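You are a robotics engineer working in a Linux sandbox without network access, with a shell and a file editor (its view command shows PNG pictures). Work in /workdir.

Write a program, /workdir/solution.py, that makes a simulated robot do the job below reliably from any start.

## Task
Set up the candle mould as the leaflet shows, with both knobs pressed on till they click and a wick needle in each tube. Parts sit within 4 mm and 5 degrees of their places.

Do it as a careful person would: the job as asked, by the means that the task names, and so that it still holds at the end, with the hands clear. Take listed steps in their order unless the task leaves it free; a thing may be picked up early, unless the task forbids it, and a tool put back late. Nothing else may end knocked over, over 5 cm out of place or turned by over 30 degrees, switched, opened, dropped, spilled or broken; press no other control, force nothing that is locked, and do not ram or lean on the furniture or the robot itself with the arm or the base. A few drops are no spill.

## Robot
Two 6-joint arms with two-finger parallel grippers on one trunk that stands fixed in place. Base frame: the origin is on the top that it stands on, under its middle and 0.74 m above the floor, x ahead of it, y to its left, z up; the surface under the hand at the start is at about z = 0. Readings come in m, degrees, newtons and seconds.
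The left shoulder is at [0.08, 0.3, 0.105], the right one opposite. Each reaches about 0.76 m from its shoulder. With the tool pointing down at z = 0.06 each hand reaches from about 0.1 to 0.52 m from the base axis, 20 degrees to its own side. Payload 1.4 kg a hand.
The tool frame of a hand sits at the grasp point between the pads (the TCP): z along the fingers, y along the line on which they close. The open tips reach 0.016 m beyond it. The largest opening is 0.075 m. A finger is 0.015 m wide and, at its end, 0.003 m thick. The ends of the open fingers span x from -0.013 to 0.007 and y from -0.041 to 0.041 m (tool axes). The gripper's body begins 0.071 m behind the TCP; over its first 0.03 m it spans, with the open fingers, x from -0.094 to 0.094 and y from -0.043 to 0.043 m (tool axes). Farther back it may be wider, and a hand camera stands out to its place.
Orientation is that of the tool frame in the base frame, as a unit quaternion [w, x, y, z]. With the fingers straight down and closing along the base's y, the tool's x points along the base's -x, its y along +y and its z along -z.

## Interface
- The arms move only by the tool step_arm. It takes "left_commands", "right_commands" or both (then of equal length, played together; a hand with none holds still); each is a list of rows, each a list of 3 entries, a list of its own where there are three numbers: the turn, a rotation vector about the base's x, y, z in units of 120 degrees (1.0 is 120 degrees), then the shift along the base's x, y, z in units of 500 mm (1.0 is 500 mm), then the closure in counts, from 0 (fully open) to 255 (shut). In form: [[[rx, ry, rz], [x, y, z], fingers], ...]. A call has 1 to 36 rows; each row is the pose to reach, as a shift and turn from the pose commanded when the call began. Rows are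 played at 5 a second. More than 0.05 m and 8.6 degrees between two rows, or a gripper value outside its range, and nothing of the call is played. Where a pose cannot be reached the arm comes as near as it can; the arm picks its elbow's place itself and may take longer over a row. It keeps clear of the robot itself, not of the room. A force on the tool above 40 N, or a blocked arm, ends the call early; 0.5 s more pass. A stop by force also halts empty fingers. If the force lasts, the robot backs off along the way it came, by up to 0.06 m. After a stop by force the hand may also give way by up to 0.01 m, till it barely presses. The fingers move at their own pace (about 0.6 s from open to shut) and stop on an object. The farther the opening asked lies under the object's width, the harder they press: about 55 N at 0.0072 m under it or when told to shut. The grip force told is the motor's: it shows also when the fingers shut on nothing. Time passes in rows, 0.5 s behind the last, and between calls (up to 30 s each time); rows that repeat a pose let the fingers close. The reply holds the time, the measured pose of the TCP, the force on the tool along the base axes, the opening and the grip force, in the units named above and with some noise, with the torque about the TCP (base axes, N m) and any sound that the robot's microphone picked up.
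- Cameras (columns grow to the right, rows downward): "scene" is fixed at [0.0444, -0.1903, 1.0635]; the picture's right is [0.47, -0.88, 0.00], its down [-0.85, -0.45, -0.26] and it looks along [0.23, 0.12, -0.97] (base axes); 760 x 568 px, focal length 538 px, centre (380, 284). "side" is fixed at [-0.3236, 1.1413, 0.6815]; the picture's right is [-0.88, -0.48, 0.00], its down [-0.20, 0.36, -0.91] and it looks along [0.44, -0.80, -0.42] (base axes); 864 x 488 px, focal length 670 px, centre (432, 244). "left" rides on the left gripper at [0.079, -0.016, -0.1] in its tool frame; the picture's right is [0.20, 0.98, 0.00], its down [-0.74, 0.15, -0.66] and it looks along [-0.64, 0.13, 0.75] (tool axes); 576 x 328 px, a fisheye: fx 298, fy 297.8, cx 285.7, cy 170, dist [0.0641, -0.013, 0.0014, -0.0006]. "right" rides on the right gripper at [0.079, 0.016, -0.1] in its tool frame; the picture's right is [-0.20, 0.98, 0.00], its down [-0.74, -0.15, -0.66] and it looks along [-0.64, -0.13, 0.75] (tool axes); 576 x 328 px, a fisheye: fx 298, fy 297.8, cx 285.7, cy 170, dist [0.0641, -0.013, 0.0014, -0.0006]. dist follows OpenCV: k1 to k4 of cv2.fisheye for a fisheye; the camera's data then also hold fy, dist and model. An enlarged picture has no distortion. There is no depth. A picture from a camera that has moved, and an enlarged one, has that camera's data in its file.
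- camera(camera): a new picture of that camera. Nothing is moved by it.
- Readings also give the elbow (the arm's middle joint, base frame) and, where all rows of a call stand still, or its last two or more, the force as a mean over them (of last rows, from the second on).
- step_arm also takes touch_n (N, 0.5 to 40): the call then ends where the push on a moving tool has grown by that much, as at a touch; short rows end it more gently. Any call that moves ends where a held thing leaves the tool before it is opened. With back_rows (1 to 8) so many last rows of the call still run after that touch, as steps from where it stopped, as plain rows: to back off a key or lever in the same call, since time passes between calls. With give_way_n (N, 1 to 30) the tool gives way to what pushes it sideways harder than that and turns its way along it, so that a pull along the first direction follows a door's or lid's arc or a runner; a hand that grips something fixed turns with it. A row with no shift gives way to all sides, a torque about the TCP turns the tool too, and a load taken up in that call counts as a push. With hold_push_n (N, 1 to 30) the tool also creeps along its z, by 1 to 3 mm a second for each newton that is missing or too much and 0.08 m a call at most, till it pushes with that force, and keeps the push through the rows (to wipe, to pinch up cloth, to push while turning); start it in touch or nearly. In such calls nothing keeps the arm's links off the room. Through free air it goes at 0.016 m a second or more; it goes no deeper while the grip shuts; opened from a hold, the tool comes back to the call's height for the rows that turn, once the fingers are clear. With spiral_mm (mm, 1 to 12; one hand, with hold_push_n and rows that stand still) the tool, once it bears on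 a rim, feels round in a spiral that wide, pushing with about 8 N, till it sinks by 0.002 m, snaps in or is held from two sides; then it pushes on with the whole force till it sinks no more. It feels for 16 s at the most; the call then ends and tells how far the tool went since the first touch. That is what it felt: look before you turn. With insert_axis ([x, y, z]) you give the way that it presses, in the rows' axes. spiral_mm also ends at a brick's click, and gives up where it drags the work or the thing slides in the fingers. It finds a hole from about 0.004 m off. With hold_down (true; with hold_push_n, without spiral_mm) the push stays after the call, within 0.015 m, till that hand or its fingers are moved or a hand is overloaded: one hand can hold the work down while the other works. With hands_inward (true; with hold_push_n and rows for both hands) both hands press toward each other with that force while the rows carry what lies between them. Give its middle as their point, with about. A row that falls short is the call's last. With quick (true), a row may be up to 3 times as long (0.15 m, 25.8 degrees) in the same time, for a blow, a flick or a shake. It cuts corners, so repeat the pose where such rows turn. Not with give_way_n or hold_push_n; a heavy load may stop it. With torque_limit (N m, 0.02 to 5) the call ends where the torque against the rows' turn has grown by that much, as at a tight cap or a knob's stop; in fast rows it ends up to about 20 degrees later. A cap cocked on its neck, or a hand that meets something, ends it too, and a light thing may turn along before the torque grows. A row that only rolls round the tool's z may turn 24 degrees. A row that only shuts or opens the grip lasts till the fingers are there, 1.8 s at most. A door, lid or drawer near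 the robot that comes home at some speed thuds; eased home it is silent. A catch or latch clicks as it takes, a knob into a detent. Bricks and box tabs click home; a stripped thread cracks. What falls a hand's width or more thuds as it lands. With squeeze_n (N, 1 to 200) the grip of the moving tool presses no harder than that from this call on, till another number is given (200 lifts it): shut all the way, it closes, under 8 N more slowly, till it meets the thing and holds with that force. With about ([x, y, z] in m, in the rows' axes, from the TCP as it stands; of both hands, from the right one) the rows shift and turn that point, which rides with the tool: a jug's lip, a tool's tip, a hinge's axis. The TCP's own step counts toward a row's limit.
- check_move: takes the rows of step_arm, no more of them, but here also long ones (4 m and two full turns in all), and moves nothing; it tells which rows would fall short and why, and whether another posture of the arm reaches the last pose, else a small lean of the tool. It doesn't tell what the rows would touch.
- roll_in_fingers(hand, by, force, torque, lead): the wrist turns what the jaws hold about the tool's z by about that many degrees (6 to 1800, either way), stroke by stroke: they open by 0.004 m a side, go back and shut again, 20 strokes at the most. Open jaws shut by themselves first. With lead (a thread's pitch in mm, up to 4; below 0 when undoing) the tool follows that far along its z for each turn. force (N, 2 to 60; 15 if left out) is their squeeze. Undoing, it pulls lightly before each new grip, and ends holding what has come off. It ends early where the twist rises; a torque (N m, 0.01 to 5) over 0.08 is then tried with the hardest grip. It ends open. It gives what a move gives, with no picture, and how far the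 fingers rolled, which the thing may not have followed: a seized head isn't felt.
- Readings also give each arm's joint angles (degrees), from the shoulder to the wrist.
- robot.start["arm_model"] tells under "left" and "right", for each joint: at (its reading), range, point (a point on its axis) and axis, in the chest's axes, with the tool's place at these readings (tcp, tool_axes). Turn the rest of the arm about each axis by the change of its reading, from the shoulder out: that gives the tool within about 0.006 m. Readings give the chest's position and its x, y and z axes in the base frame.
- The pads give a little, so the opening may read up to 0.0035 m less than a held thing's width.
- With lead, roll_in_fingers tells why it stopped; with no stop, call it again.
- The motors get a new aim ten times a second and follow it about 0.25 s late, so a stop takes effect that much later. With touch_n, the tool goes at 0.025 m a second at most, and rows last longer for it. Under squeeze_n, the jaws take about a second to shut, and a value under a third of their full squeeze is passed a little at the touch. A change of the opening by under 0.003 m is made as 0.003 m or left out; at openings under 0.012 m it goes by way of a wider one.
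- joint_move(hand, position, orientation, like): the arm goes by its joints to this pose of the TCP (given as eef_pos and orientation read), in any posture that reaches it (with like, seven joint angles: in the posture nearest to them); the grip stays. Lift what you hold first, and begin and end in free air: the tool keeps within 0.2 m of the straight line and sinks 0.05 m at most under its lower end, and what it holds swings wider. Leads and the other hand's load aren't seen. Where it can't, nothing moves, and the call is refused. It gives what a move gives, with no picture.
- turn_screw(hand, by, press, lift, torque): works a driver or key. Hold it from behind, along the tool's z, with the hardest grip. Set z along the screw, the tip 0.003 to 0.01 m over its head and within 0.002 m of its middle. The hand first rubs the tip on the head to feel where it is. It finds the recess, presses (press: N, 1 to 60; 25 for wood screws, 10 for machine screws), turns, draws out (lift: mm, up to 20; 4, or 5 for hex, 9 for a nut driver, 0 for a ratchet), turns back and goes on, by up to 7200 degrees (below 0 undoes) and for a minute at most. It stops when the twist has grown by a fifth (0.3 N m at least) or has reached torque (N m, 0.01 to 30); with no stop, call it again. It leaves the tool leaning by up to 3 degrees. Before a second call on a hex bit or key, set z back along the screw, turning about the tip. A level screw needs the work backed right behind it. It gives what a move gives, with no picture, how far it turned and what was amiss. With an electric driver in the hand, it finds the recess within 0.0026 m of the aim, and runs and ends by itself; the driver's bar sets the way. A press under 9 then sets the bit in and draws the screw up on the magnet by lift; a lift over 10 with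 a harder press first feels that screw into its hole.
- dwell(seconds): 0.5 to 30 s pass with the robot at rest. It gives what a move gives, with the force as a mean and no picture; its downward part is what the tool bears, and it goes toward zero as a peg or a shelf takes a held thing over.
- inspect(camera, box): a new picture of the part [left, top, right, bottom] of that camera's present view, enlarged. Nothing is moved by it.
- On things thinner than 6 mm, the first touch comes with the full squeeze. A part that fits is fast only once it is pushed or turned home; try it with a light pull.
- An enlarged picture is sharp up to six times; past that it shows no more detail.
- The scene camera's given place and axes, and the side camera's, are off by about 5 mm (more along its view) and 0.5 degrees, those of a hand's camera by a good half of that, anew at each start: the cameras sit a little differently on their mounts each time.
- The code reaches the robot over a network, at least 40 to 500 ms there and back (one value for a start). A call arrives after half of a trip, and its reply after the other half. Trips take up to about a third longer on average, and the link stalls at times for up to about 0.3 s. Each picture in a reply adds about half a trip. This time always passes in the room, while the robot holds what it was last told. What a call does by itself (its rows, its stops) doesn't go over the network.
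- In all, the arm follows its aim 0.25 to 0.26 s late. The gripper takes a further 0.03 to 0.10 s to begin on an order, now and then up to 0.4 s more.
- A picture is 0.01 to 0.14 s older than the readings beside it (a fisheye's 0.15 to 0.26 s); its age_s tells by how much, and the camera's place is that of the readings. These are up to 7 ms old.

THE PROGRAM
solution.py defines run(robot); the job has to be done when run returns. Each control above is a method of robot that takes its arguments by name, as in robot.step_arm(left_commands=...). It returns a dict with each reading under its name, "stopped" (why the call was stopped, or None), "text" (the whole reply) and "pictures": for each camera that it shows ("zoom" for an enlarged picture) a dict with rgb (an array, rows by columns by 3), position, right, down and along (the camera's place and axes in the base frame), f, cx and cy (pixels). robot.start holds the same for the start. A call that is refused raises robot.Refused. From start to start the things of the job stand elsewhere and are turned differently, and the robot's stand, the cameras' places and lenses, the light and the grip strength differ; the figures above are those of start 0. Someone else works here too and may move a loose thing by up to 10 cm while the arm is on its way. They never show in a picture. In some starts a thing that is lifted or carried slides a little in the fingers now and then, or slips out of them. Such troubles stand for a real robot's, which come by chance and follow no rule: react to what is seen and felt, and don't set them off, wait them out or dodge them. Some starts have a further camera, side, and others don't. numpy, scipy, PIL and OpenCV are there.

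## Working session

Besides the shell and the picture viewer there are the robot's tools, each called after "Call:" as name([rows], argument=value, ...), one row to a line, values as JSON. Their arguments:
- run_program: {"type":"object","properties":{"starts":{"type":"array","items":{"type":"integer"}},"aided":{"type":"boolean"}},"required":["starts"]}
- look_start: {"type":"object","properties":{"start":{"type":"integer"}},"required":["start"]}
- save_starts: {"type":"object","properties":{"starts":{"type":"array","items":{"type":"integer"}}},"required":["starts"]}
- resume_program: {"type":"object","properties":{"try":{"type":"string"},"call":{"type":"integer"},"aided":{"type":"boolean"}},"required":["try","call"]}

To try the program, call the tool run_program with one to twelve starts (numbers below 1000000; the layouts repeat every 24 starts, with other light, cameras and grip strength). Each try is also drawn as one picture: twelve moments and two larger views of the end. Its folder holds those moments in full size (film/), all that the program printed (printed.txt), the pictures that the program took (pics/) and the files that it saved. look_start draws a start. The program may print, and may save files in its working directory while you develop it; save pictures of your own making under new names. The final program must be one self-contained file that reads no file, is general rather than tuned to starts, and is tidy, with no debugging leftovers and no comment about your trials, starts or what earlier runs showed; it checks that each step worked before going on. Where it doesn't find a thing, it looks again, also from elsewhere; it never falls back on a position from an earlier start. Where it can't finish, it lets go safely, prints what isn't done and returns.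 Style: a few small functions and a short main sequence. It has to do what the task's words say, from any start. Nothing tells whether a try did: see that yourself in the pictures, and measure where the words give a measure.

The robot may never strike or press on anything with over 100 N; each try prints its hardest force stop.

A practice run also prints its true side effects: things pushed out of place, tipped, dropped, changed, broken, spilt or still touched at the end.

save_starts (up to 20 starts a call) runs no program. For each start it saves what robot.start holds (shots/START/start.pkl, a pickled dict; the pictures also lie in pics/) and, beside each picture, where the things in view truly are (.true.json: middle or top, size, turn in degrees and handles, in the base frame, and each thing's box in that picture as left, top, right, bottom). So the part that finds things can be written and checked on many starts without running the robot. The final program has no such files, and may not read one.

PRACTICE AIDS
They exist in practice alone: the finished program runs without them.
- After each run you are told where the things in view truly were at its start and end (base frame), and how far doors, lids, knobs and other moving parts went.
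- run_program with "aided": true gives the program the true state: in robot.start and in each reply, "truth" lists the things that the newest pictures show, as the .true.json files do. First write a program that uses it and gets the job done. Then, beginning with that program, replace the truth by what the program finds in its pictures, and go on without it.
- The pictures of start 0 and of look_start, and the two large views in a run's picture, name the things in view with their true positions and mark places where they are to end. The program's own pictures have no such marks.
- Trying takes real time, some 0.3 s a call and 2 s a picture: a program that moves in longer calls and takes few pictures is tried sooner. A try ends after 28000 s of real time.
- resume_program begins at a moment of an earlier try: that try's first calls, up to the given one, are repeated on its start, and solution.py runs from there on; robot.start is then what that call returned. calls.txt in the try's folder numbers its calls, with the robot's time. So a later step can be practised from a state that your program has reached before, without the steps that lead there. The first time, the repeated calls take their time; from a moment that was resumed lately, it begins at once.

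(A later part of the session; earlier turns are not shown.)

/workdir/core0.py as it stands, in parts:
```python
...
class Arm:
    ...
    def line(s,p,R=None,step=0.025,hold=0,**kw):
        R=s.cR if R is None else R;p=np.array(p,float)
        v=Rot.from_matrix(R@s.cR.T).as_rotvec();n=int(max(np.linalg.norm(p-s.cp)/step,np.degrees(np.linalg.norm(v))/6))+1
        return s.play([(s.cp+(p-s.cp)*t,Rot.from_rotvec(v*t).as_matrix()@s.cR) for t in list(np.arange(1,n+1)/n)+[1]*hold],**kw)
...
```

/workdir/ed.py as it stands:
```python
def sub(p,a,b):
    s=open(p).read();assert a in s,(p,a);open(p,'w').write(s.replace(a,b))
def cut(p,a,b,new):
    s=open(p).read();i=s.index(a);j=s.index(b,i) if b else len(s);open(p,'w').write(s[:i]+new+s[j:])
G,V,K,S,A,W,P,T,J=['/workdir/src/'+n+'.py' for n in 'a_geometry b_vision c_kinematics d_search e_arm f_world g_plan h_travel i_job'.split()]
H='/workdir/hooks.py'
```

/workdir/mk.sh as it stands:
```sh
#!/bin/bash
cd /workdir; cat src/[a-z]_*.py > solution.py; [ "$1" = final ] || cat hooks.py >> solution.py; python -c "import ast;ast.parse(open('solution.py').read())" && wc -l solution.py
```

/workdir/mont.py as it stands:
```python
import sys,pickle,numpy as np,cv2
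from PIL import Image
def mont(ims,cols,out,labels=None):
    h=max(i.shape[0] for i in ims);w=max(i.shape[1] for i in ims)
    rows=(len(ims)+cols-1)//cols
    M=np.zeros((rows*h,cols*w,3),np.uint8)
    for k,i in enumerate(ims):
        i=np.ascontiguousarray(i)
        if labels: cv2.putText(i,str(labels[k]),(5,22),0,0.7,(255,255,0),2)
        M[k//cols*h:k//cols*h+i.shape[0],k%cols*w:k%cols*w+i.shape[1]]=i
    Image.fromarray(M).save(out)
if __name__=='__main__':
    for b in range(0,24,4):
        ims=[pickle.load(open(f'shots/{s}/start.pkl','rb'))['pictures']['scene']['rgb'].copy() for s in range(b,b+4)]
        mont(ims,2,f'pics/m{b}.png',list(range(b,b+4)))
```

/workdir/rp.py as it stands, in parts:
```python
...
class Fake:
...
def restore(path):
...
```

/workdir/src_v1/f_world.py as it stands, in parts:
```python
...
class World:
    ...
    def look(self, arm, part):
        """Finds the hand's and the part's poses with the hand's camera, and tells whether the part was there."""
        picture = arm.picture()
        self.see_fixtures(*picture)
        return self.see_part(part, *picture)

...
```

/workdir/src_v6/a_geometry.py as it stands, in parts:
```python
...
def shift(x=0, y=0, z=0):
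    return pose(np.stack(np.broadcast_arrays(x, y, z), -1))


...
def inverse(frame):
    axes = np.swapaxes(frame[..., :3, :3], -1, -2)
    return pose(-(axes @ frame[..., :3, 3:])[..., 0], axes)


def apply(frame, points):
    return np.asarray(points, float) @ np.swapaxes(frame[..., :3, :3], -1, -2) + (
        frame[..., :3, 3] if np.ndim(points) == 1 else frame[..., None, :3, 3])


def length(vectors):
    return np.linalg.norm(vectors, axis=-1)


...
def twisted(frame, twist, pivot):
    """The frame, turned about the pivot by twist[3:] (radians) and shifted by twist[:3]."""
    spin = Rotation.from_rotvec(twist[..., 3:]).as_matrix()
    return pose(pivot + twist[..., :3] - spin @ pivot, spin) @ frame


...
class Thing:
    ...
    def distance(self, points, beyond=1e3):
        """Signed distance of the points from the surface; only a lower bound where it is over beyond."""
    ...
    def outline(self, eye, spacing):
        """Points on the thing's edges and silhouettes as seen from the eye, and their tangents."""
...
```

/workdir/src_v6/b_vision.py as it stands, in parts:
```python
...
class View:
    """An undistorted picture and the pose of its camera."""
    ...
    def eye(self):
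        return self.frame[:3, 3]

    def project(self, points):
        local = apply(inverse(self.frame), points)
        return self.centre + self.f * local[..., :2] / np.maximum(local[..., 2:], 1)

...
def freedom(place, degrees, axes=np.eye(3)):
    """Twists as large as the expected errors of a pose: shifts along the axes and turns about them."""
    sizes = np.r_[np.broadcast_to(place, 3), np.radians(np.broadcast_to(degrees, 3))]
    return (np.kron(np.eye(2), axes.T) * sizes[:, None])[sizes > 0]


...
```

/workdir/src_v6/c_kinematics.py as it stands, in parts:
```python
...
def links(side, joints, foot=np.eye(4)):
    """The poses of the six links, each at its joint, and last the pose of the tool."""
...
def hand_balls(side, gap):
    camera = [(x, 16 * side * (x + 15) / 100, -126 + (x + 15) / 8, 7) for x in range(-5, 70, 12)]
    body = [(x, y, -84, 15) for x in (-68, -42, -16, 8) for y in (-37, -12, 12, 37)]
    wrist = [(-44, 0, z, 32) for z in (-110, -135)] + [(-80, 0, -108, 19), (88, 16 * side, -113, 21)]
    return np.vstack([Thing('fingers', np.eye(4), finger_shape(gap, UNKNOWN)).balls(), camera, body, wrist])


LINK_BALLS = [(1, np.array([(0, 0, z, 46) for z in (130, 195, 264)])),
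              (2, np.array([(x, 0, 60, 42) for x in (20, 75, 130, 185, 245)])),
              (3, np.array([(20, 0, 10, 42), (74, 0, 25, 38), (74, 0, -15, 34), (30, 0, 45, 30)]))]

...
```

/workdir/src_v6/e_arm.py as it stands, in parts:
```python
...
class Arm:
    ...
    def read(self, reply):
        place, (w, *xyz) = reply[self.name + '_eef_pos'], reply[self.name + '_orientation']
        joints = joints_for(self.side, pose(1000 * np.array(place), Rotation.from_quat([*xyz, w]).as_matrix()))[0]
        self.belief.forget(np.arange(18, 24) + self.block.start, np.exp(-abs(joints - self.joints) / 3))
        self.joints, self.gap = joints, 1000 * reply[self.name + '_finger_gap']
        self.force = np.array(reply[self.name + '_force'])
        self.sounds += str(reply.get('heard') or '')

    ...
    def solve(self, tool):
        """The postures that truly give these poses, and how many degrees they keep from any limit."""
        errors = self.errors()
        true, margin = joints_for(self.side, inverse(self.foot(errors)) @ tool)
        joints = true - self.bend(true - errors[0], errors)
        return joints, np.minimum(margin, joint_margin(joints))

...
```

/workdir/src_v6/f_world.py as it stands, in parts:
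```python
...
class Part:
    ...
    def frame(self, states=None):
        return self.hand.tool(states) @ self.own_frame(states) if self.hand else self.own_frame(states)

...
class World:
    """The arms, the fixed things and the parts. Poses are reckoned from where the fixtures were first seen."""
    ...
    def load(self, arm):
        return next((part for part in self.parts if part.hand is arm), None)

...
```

View /workdir/runs/030_start89/film.png

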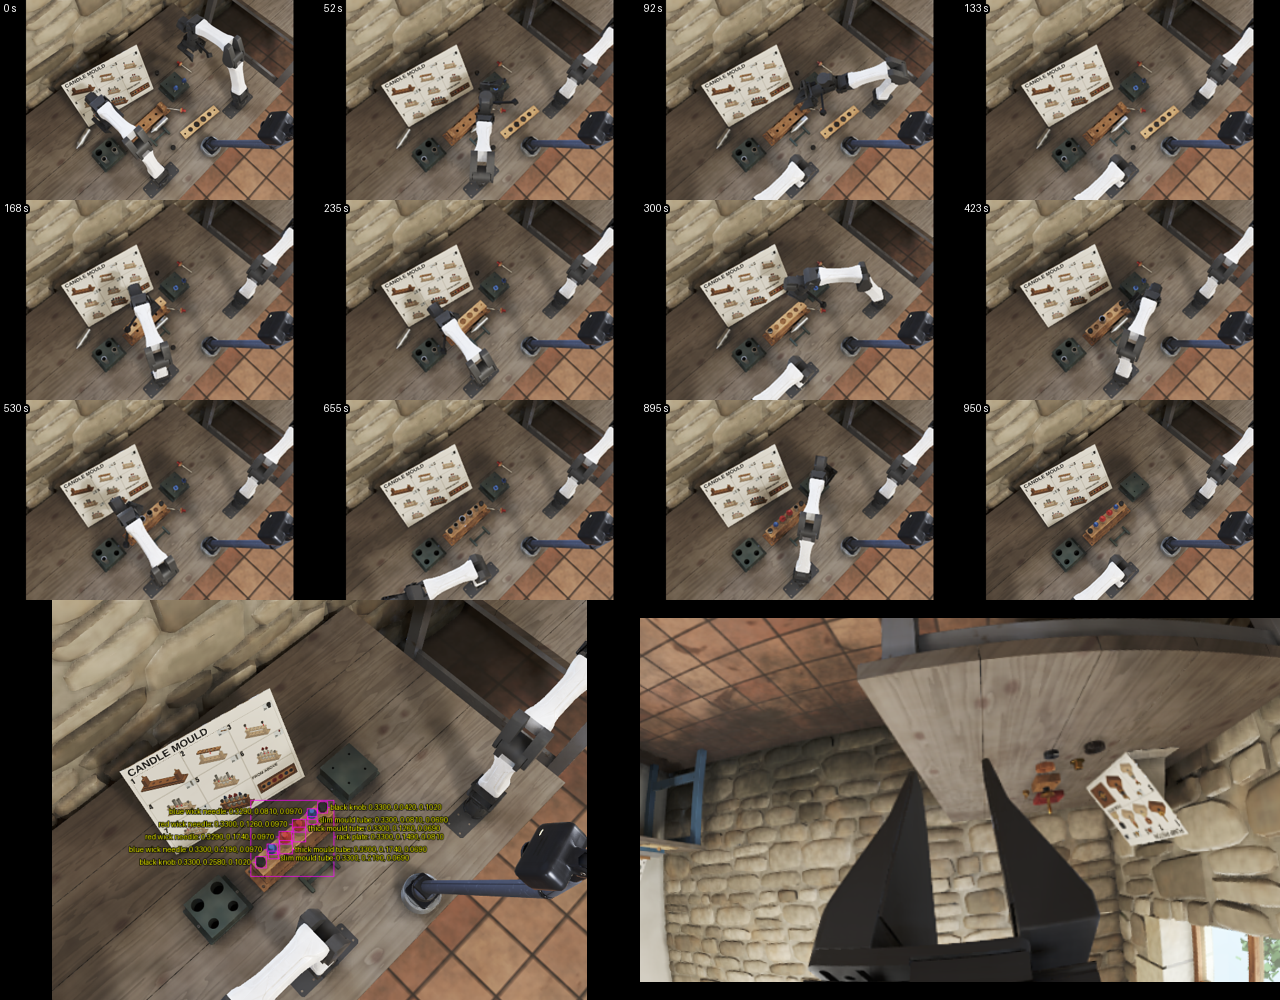

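```bash
cd /workdir; export OMP_NUM_THREADS=1 OPENBLAS_NUM_THREADS=1; cat > t_leaf5.py <<'E'
from rp import *
np.set_printoptions(precision=1,suppress=True,linewidth=200)
for run,n,dz,c,yaw in (('030_start89',22,-22,(588,171),-100),('030_start85',68,-22,(577,164),-89)):
    name,w,args,true=restore('/workdir/runs/%s/d%03d.pkl'%(run,n))
    d=pickle.load(open('/workdir/runs/%s/d%03d.pkl'%(run,n),'rb'));SH=d['state']['shift']
    arm=args[0]; arm.read(d['tape'][0]); L=w.leaflet[0]
    print(run,'leaflet est',apply(SH,L.middle),np.degrees(np.arctan2(*(SH@L.frame)[1::-1,0])),'true',c,yaw+90)
    for z in (0,dz/2,dz):
        tool=shift(z=z)@arm.tool(); j=arm.solve(tool)[0]; fr=arm.links(j)
        b=hand_balls(arm.side,arm.gap); dd=L.distance(apply(tool,b[:,:3]))-b[:,3]
        k=dd.argmin(); print(z,'tool',tool[:3,3],'x',tool[:3,0],'z',tool[:3,2],'min',dd[k].round(1),b[k],[(l,(L.distance(apply(fr[l],s[:,:3]))-s[:,3]).min().round()) for l,s in LINK_BALLS])
        P=apply(inverse(tool),L.outline(np.array([300,0,1000.]),4)[0]); q=P[np.argsort(length(P-b[k,:3]))[:1]]; print('   nearest leaflet point in tool axes',q, 'in leaflet axes',apply(inverse(L.frame),apply(tool,b[k,:3])))
E
python t_leaf5.py
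```

```text
030_start89 leaflet est [587.7 170.7 132.5] -10.636037354813052 true (588, 171) -10
0 tool [507.5 -99.8  50.3] x [-0.8  0.4 -0.3] z [ 0.3 -0.2 -0.9] min 10.6 [  0.1  44.9 -61.5   9.1] [(1, np.float64(301.0)), (2, np.float64(84.0)), (3, np.float64(33.0))]
   nearest leaflet point in tool axes [[  2.2  64.6 -62. ]] in leaflet axes [ -38.9 -229.6  107.9]
-11.0 tool [507.5 -99.8  39.3] x [-0.8  0.4 -0.3] z [ 0.3 -0.2 -0.9] min 9.9 [  0.6  44.9 -68.5   9.1] [(1, np.float64(301.0)), (2, np.float64(82.0)), (3, np.float64(29.0))]
   nearest leaflet point in tool axes [[  4.5  63.5 -67.1]] in leaflet axes [ -41.7 -228.8  103.3]
-22 tool [507.5 -99.8  28.3] x [-0.8  0.4 -0.3] z [ 0.3 -0.2 -0.9] min 9.7 [  0.6  44.9 -68.5   9.1] [(1, np.float64(300.0)), (2, np.float64(80.0)), (3, np.float64(25.0))]
   nearest leaflet point in tool axes [[  4.   63.3 -71.1]] in leaflet axes [ -41.7 -228.8   92.3]
030_start85 leaflet est [579.6 162.8 132.5] 0.9831785627763768 true (577, 164) 1
0 tool [ 522.4 -129.3   53.3] x [-0.6 -0.8 -0.2] z [ 0.3 -0.  -0.9] min 18.0 [-83.9  28.6 -61.5   9.1] [(1, np.float64(323.0)), (2, np.float64(117.0)), (3, np.float64(62.0))]
   nearest leaflet point in tool axes [[-99.9  16.5 -43.1]] in leaflet axes [ -60.1 -214.6  119.2]
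-11.0 tool [ 522.4 -129.3   42.3] x [-0.6 -0.8 -0.2] z [ 0.3 -0.  -0.9] min 12.7 [-83.9  28.6 -61.5   9.1] [(1, np.float64(322.0)), (2, np.float64(114.0)), (3, np.float64(57.0))]
   nearest leaflet point in tool axes [[-96.4  20.8 -45.4]] in leaflet axes [ -60.1 -214.6  108.2]
-22 tool [ 522.4 -129.3   31.3] x [-0.6 -0.8 -0.2] z [ 0.3 -0.  -0.9] min 7.5 [-83.9  28.6 -61.5   9.1] [(1, np.float64(321.0)), (2, np.float64(111.0)), (3, np.float64(52.0))]
   nearest leaflet point in tool axes [[-94.7  22.8 -50.3]] in leaflet axes [ -60.1 -214.6   97.2]
```

```bash
cd /workdir; sed -n 160,166p runs/030_start89/calls.txt | cut -c1-150; sed -n 556,560p runs/030_start85/calls.txt | cut -c1-100; cat > solution.py <<'E'
import pickle
def run(robot):
    out=[]
    for cam in ('scene','side','right'):
        try: out.append(robot.camera(camera=cam))
        except robot.Refused as e: print(e)
    for cam,box in (('scene',[250,130,450,330]),('side',[330,100,630,400])):
        try: out.append(robot.inspect(camera=cam,box=box))
        except robot.Refused as e: print(e)
    pickle.dump(out,open('look.pkl','wb'))
E
```

```text
160 286.8 s step_arm
161 287.6 s step_arm
162 288.4 s step_arm
163 289.2 s step_arm
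164 290.4 s step_arm
165 291.1 s step_arm
166 291.9 s step_arm
556 801.1 s step_arm
557 801.9 s step_arm
558 802.8 s step_arm
559 804.0 s step_arm
560 804.8 s step_arm
```

Call:
resume_program(try="030_start89", call=162, aided=true)

```text
start 89: the program ran to its end; ended at 289 s after 5 calls; force stops 0; side effects: candle mould leaflet is still touched; picture: runs/033_start89/film.png
truly, at the start (base frame, m): rack plate middle [0.134, -0.065, 0.006], turned -95.0 degrees; slim mould tube middle [0.308, 0.442, 0.067], turned -90.0 degrees; blue wick needle middle [0.346, -0.08, 0.062], turned -90.0 degrees; slim mould tube middle [0.308, 0.378, 0.067], turned -90.0 degrees; blue wick needle middle [0.346, -0.144, 0.062], turned -90.0 degrees; thick mould tube middle [0.498, 0.458, 0.016], turned 19.0 degrees; red wick needle middle [0.273, -0.019, 0.015], turned -54.0 degrees; thick mould tube middle [0.275, 0.112, 0.015], turned 1.0 degrees; red wick needle middle [0.432, -0.248, 0.011], turned 103.0 degrees; black knob middle [0.512, -0.1, 0.015], turned 30.0 degrees; black knob middle [0.133, 0.145, 0.015], turned -62.0 degrees; candle mould leaflet middle [0.588, 0.171, 0.133], turned -100.0 degrees
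truly, at the end (base frame, m): rack plate middle [0.33, 0.15, 0.081], turned -90.0 degrees; slim mould tube middle [0.308, 0.442, 0.067], turned -90.0 degrees; blue wick needle middle [0.346, -0.08, 0.062], turned -90.0 degrees; slim mould tube middle [0.308, 0.378, 0.067], turned -90.0 degrees; blue wick needle middle [0.346, -0.144, 0.062], turned -90.0 degrees; thick mould tube middle [0.498, 0.458, 0.016], turned 19.0 degrees; red wick needle middle [0.273, -0.019, 0.015], turned -54.0 degrees; thick mould tube middle [0.275, 0.112, 0.015], turned 1.0 degrees; red wick needle middle [0.432, -0.248, 0.011], turned 103.0 degrees; black knob middle [0.512, -0.1, 0.015], turned 30.0 degrees; black knob middle [0.33, 0.258, 0.102], turned -8.0 degrees; candle mould leaflet middle [0.592, 0.174, 0.133], turned -100.0 degrees
```

```bash
cd /workdir; ./mk.sh; ls runs/033_start89/pics; cat runs/033_start89/printed.txt; python - <<'E'
import pickle,numpy as np
from mont import mont
o=pickle.load(open('runs/033_start89/look.pkl','rb'))
ims=[p['rgb'] for r in o for p in r['pictures'].values()]
print([i.shape for i in ims])
mont(ims[1:],2,'/workdir/pics/v.png',[str(i) for i in range(len(ims)-1)])
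E
```

```text
1933 solution.py
191_scene.json
191_scene.png
192_side.json
192_side.png
193_right.json
193_right.png
194_zoom.json
194_zoom.png
195_zoom.json
195_zoom.png
[(568, 760, 3), (488, 864, 3), (328, 576, 3), (568, 760, 3), (488, 864, 3)]
```

View /workdir/pics/v.png

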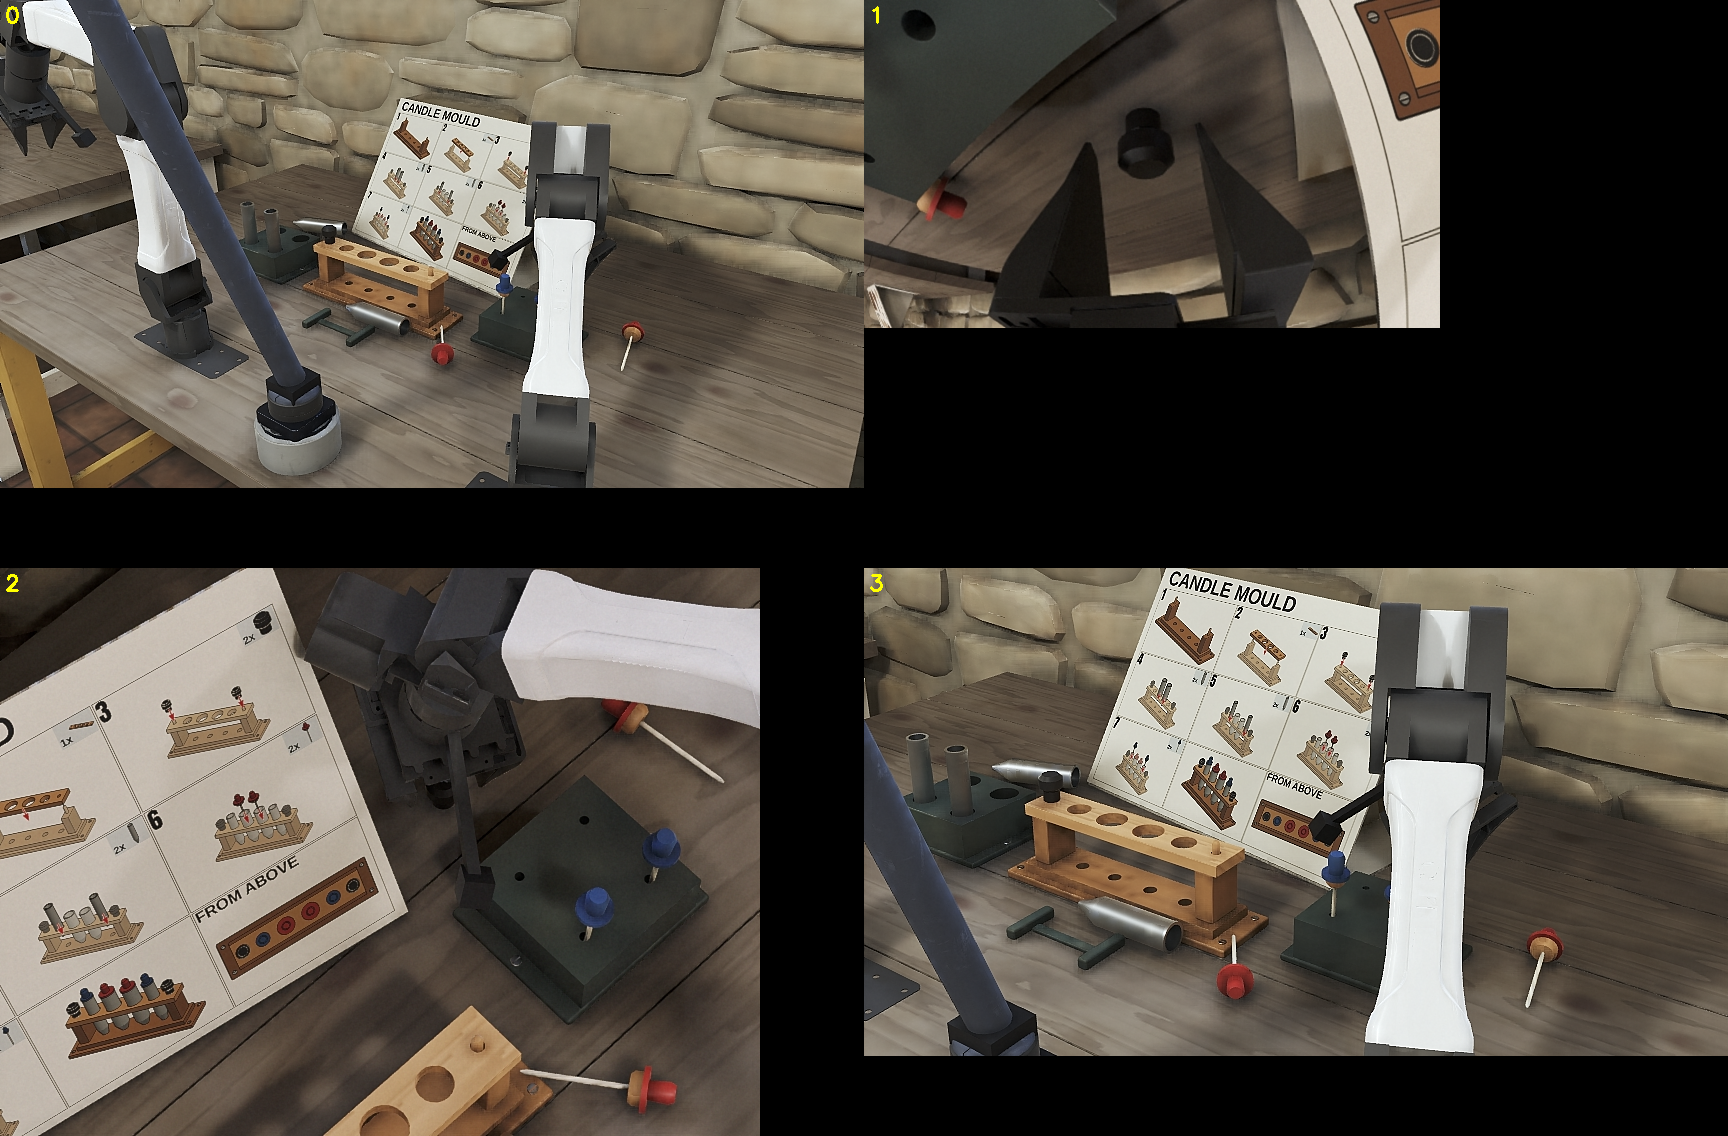

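```bash
cd /workdir; export OMP_NUM_THREADS=1 OPENBLAS_NUM_THREADS=1; cat > t_wrist.py <<'E'
from rp import *
from mont import mont
np.set_printoptions(precision=1,suppress=True,linewidth=200)
name,w,args,true=restore('/workdir/runs/030_start89/d022.pkl')
o=pickle.load(open('runs/033_start89/look.pkl','rb'))
for a in w.arms: a.read(o[-1])
arm=w.arms[1]; print(arm.joints)
def draw(pic,frame=None,zoom=None):
    v=View(pic)
    if frame: v.frame=frame(v.frame)
    im=v.rgb.copy(); k=1
    if zoom:
        x,y,s,k=zoom; im=cv2.resize(im[y:y+s,x:x+s],None,fx=k,fy=k,interpolation=cv2.INTER_CUBIC); v.centre=(v.centre-[x,y]+0.5)*k-0.5; v.f*=k
    im=(255*(im/255.)**0.55).astype(np.uint8); raw=im.copy()
    for a in w.arms:
        fr=a.links(a.joints)
        for f,b,c in [(fr[l],s,(255,255,0)) for l,s in LINK_BALLS[1:]]+[(fr[6],hand_balls(a.side,a.gap)[-4:],(0,255,0))]:
            P=apply(f,b[:,:3]); 
            for p,q,r in zip(v.project(P),P,b[:,3]): cv2.circle(im,tuple(p.round().astype(int).tolist()),int(r*v.f/length(q-v.eye)),c,1,cv2.LINE_AA)
        for k2 in (3,4,5):
            for ax,c in enumerate([(255,0,0),(0,255,0),(0,100,255)]):
                p=v.project(apply(fr[k2],np.array([np.zeros(3),30*np.eye(3)[ax]]))).round().astype(int).tolist(); cv2.line(im,tuple(p[0]),tuple(p[1]),c,1,cv2.LINE_AA)
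    return [raw,im]
pics=[p for r in o for p in r['pictures'].values()]
sc=lambda g: twisted(g,w.belief.mean[w.scene_block]@freedom(7,0.4),g[:3,3])
ims=draw(pics[3],sc,(250,0,320,2))+draw(pics[1],None,(0,0,213,3))
mont(ims,2,'/workdir/pics/v.png',list('abcd'))
E
python t_wrist.py
```

```text
Traceback (most recent call last):
  File "/workdir/t_wrist.py", line 6, in <module>
    for a in w.arms: a.read(o[-1])
                     ~~~~~~^^^^^^^
  File "/workdir/src/e_arm.py", line 28, in read
    place, (w, *xyz) = reply[self.name + '_eef_pos'], reply[self.name + '_orientation']
                       ~~~~~^^^^^^^^^^^^^^^^^^^^^^^^
KeyError: 'left_eef_pos'
```

View /workdir/pics/v.png

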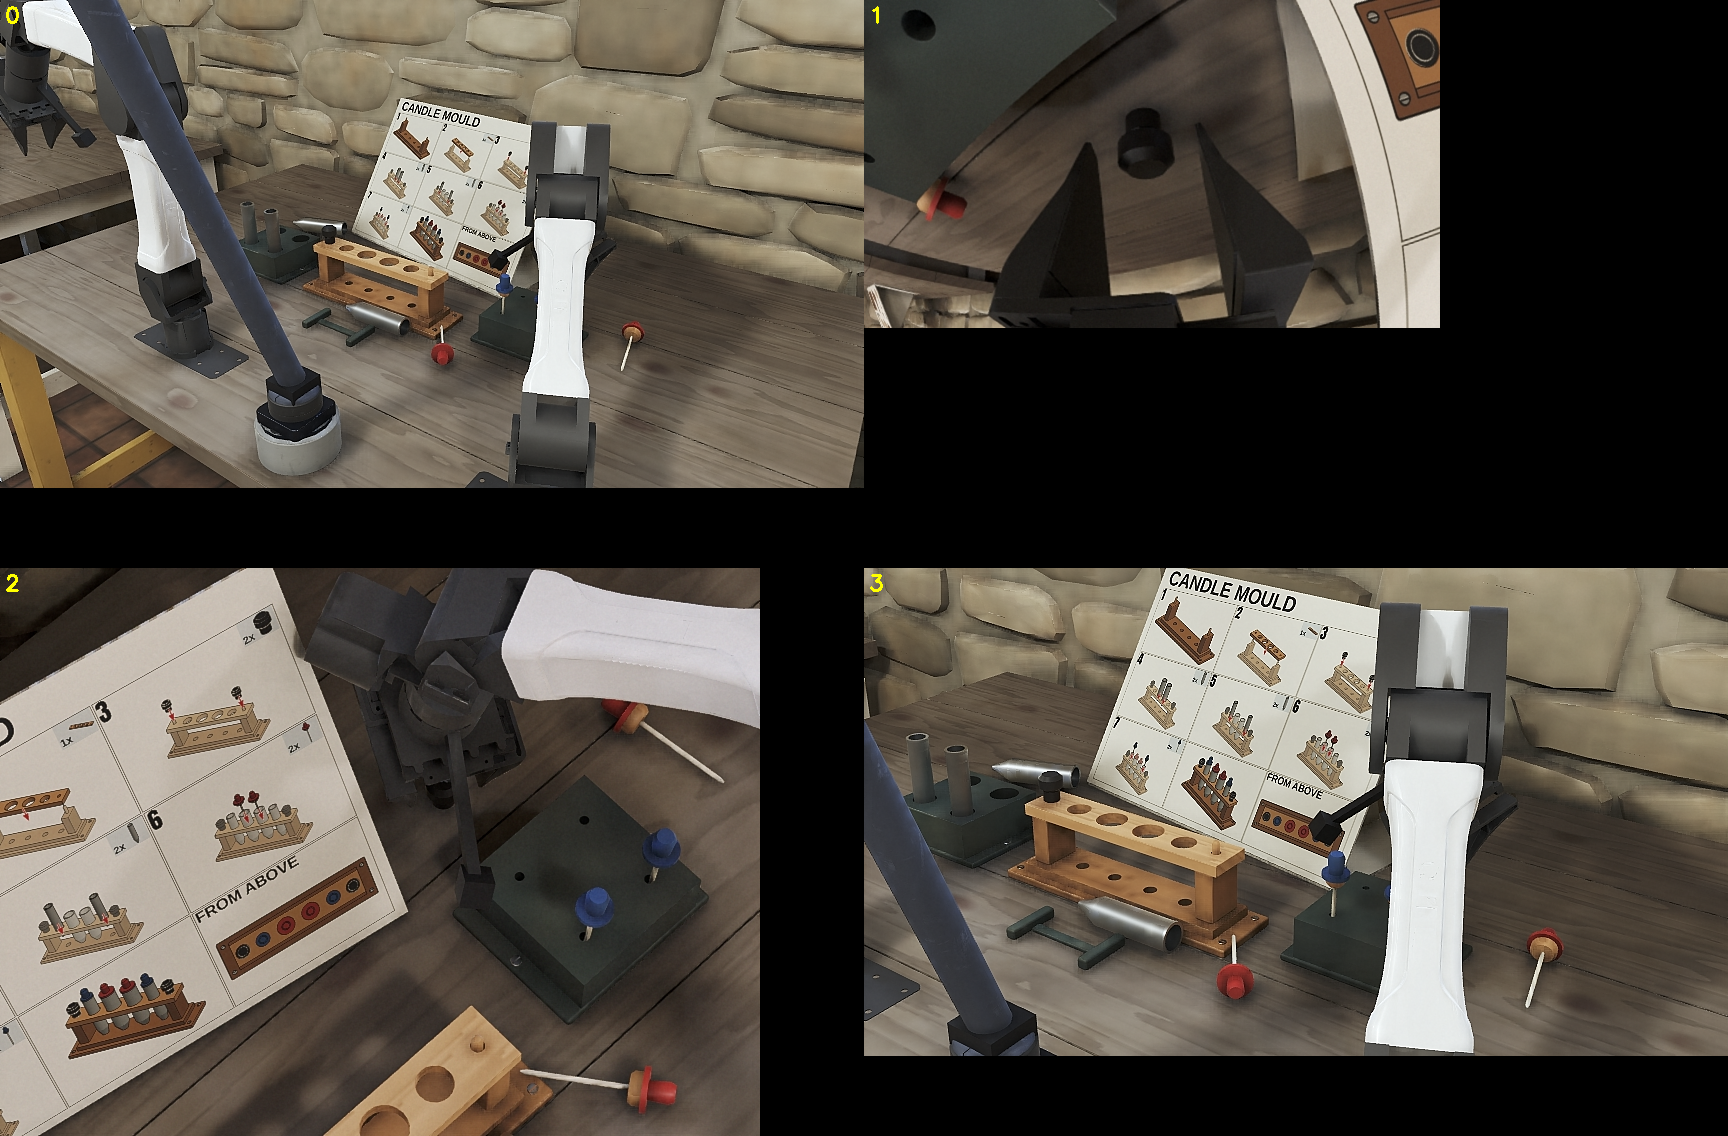

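```bash
cd /workdir; export OMP_NUM_THREADS=1 OPENBLAS_NUM_THREADS=1; sed -i 's/^for a in w.arms: a.read(o\[-1\])/w.arms[1].read(w.robot.tape[0]); w.arms[0].read(w.robot.tape[0]); w.arms[1].joints=w.arms[1].solve(shift(-0.3,-1.7,-21)@w.arms[1].tool())[0]/' t_wrist.py; python t_wrist.py
```

```text
[ 25.4  45.4  62.2  58.1 104.9  52.9]
```

View /workdir/pics/v.png

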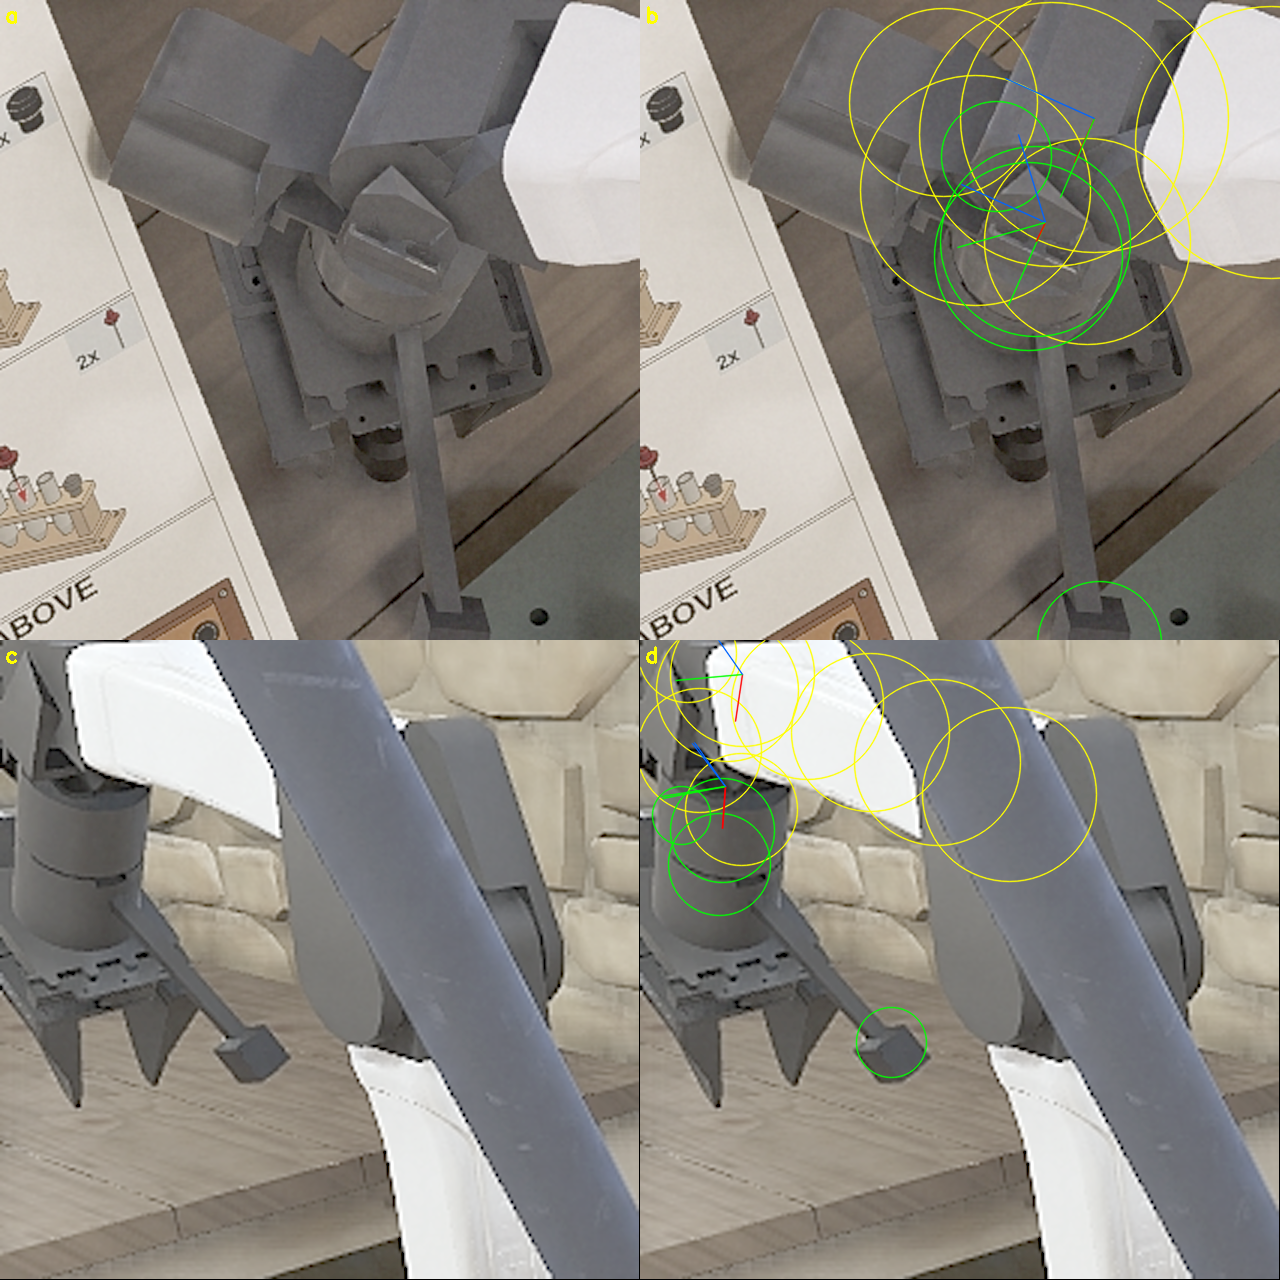

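```bash
cd /workdir; export OMP_NUM_THREADS=1 OPENBLAS_NUM_THREADS=1; python - <<'E'
from ed import *
sub(K,"(3, np.array([(20, 0, 10, 42), (74, 0, 25, 38), (74, 0, -15, 34), (30, 0, 45, 30)]))]",
"(3, np.array([(20, 0, 10, 42), (74, 0, 72, 37), (74, 0, 25, 38), (74, 0, -15, 34), (30, 0, 45, 30)]))]")
E
cat > t_wrist2.py <<'E'
from rp import *
from mont import mont
ims=[]
for s in (0,3,5,8,10,14,17,20):
    st=pickle.load(open('shots/%d/start.pkl'%s,'rb'))
    if 'side' not in st['pictures']: continue
    w=World(Fake(st,[])); v=View(st['pictures']['side'])
    a=min(w.arms,key=lambda a:length(a.tool()[:3,3]-v.eye)); fr=a.links(a.joints)
    c=v.project(apply(fr[3],[20,0,0])); h=230*v.f/length(fr[3][:3,3]-v.eye); k=260/h
    im=cv2.warpAffine(v.rgb,np.array([[k,0,260-k*c[0]],[0,k,260-k*c[1]]]),(520,520),flags=cv2.INTER_CUBIC); v.centre=(v.centre-c)*k+260; v.f*=k
    im=(255*(im/255.)**0.55).astype(np.uint8)
    for f,b,c in [(fr[l],s_,(255,255,0)) for l,s_ in LINK_BALLS]+[(fr[6],hand_balls(a.side,a.gap)[-27:],(0,255,0))]:
        P=apply(f,b[:,:3])
        for p,q,r in zip(v.project(P),P,b[:,3]): cv2.circle(im,tuple(p.round().astype(int).tolist()),int(r*v.f/length(q-v.eye)),c,1,cv2.LINE_AA)
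    ims.append(im)
mont(ims[:6],3,'/workdir/pics/v.png',list('abcdef'))
E
python t_wrist2.py
```

```text
(no output)
```

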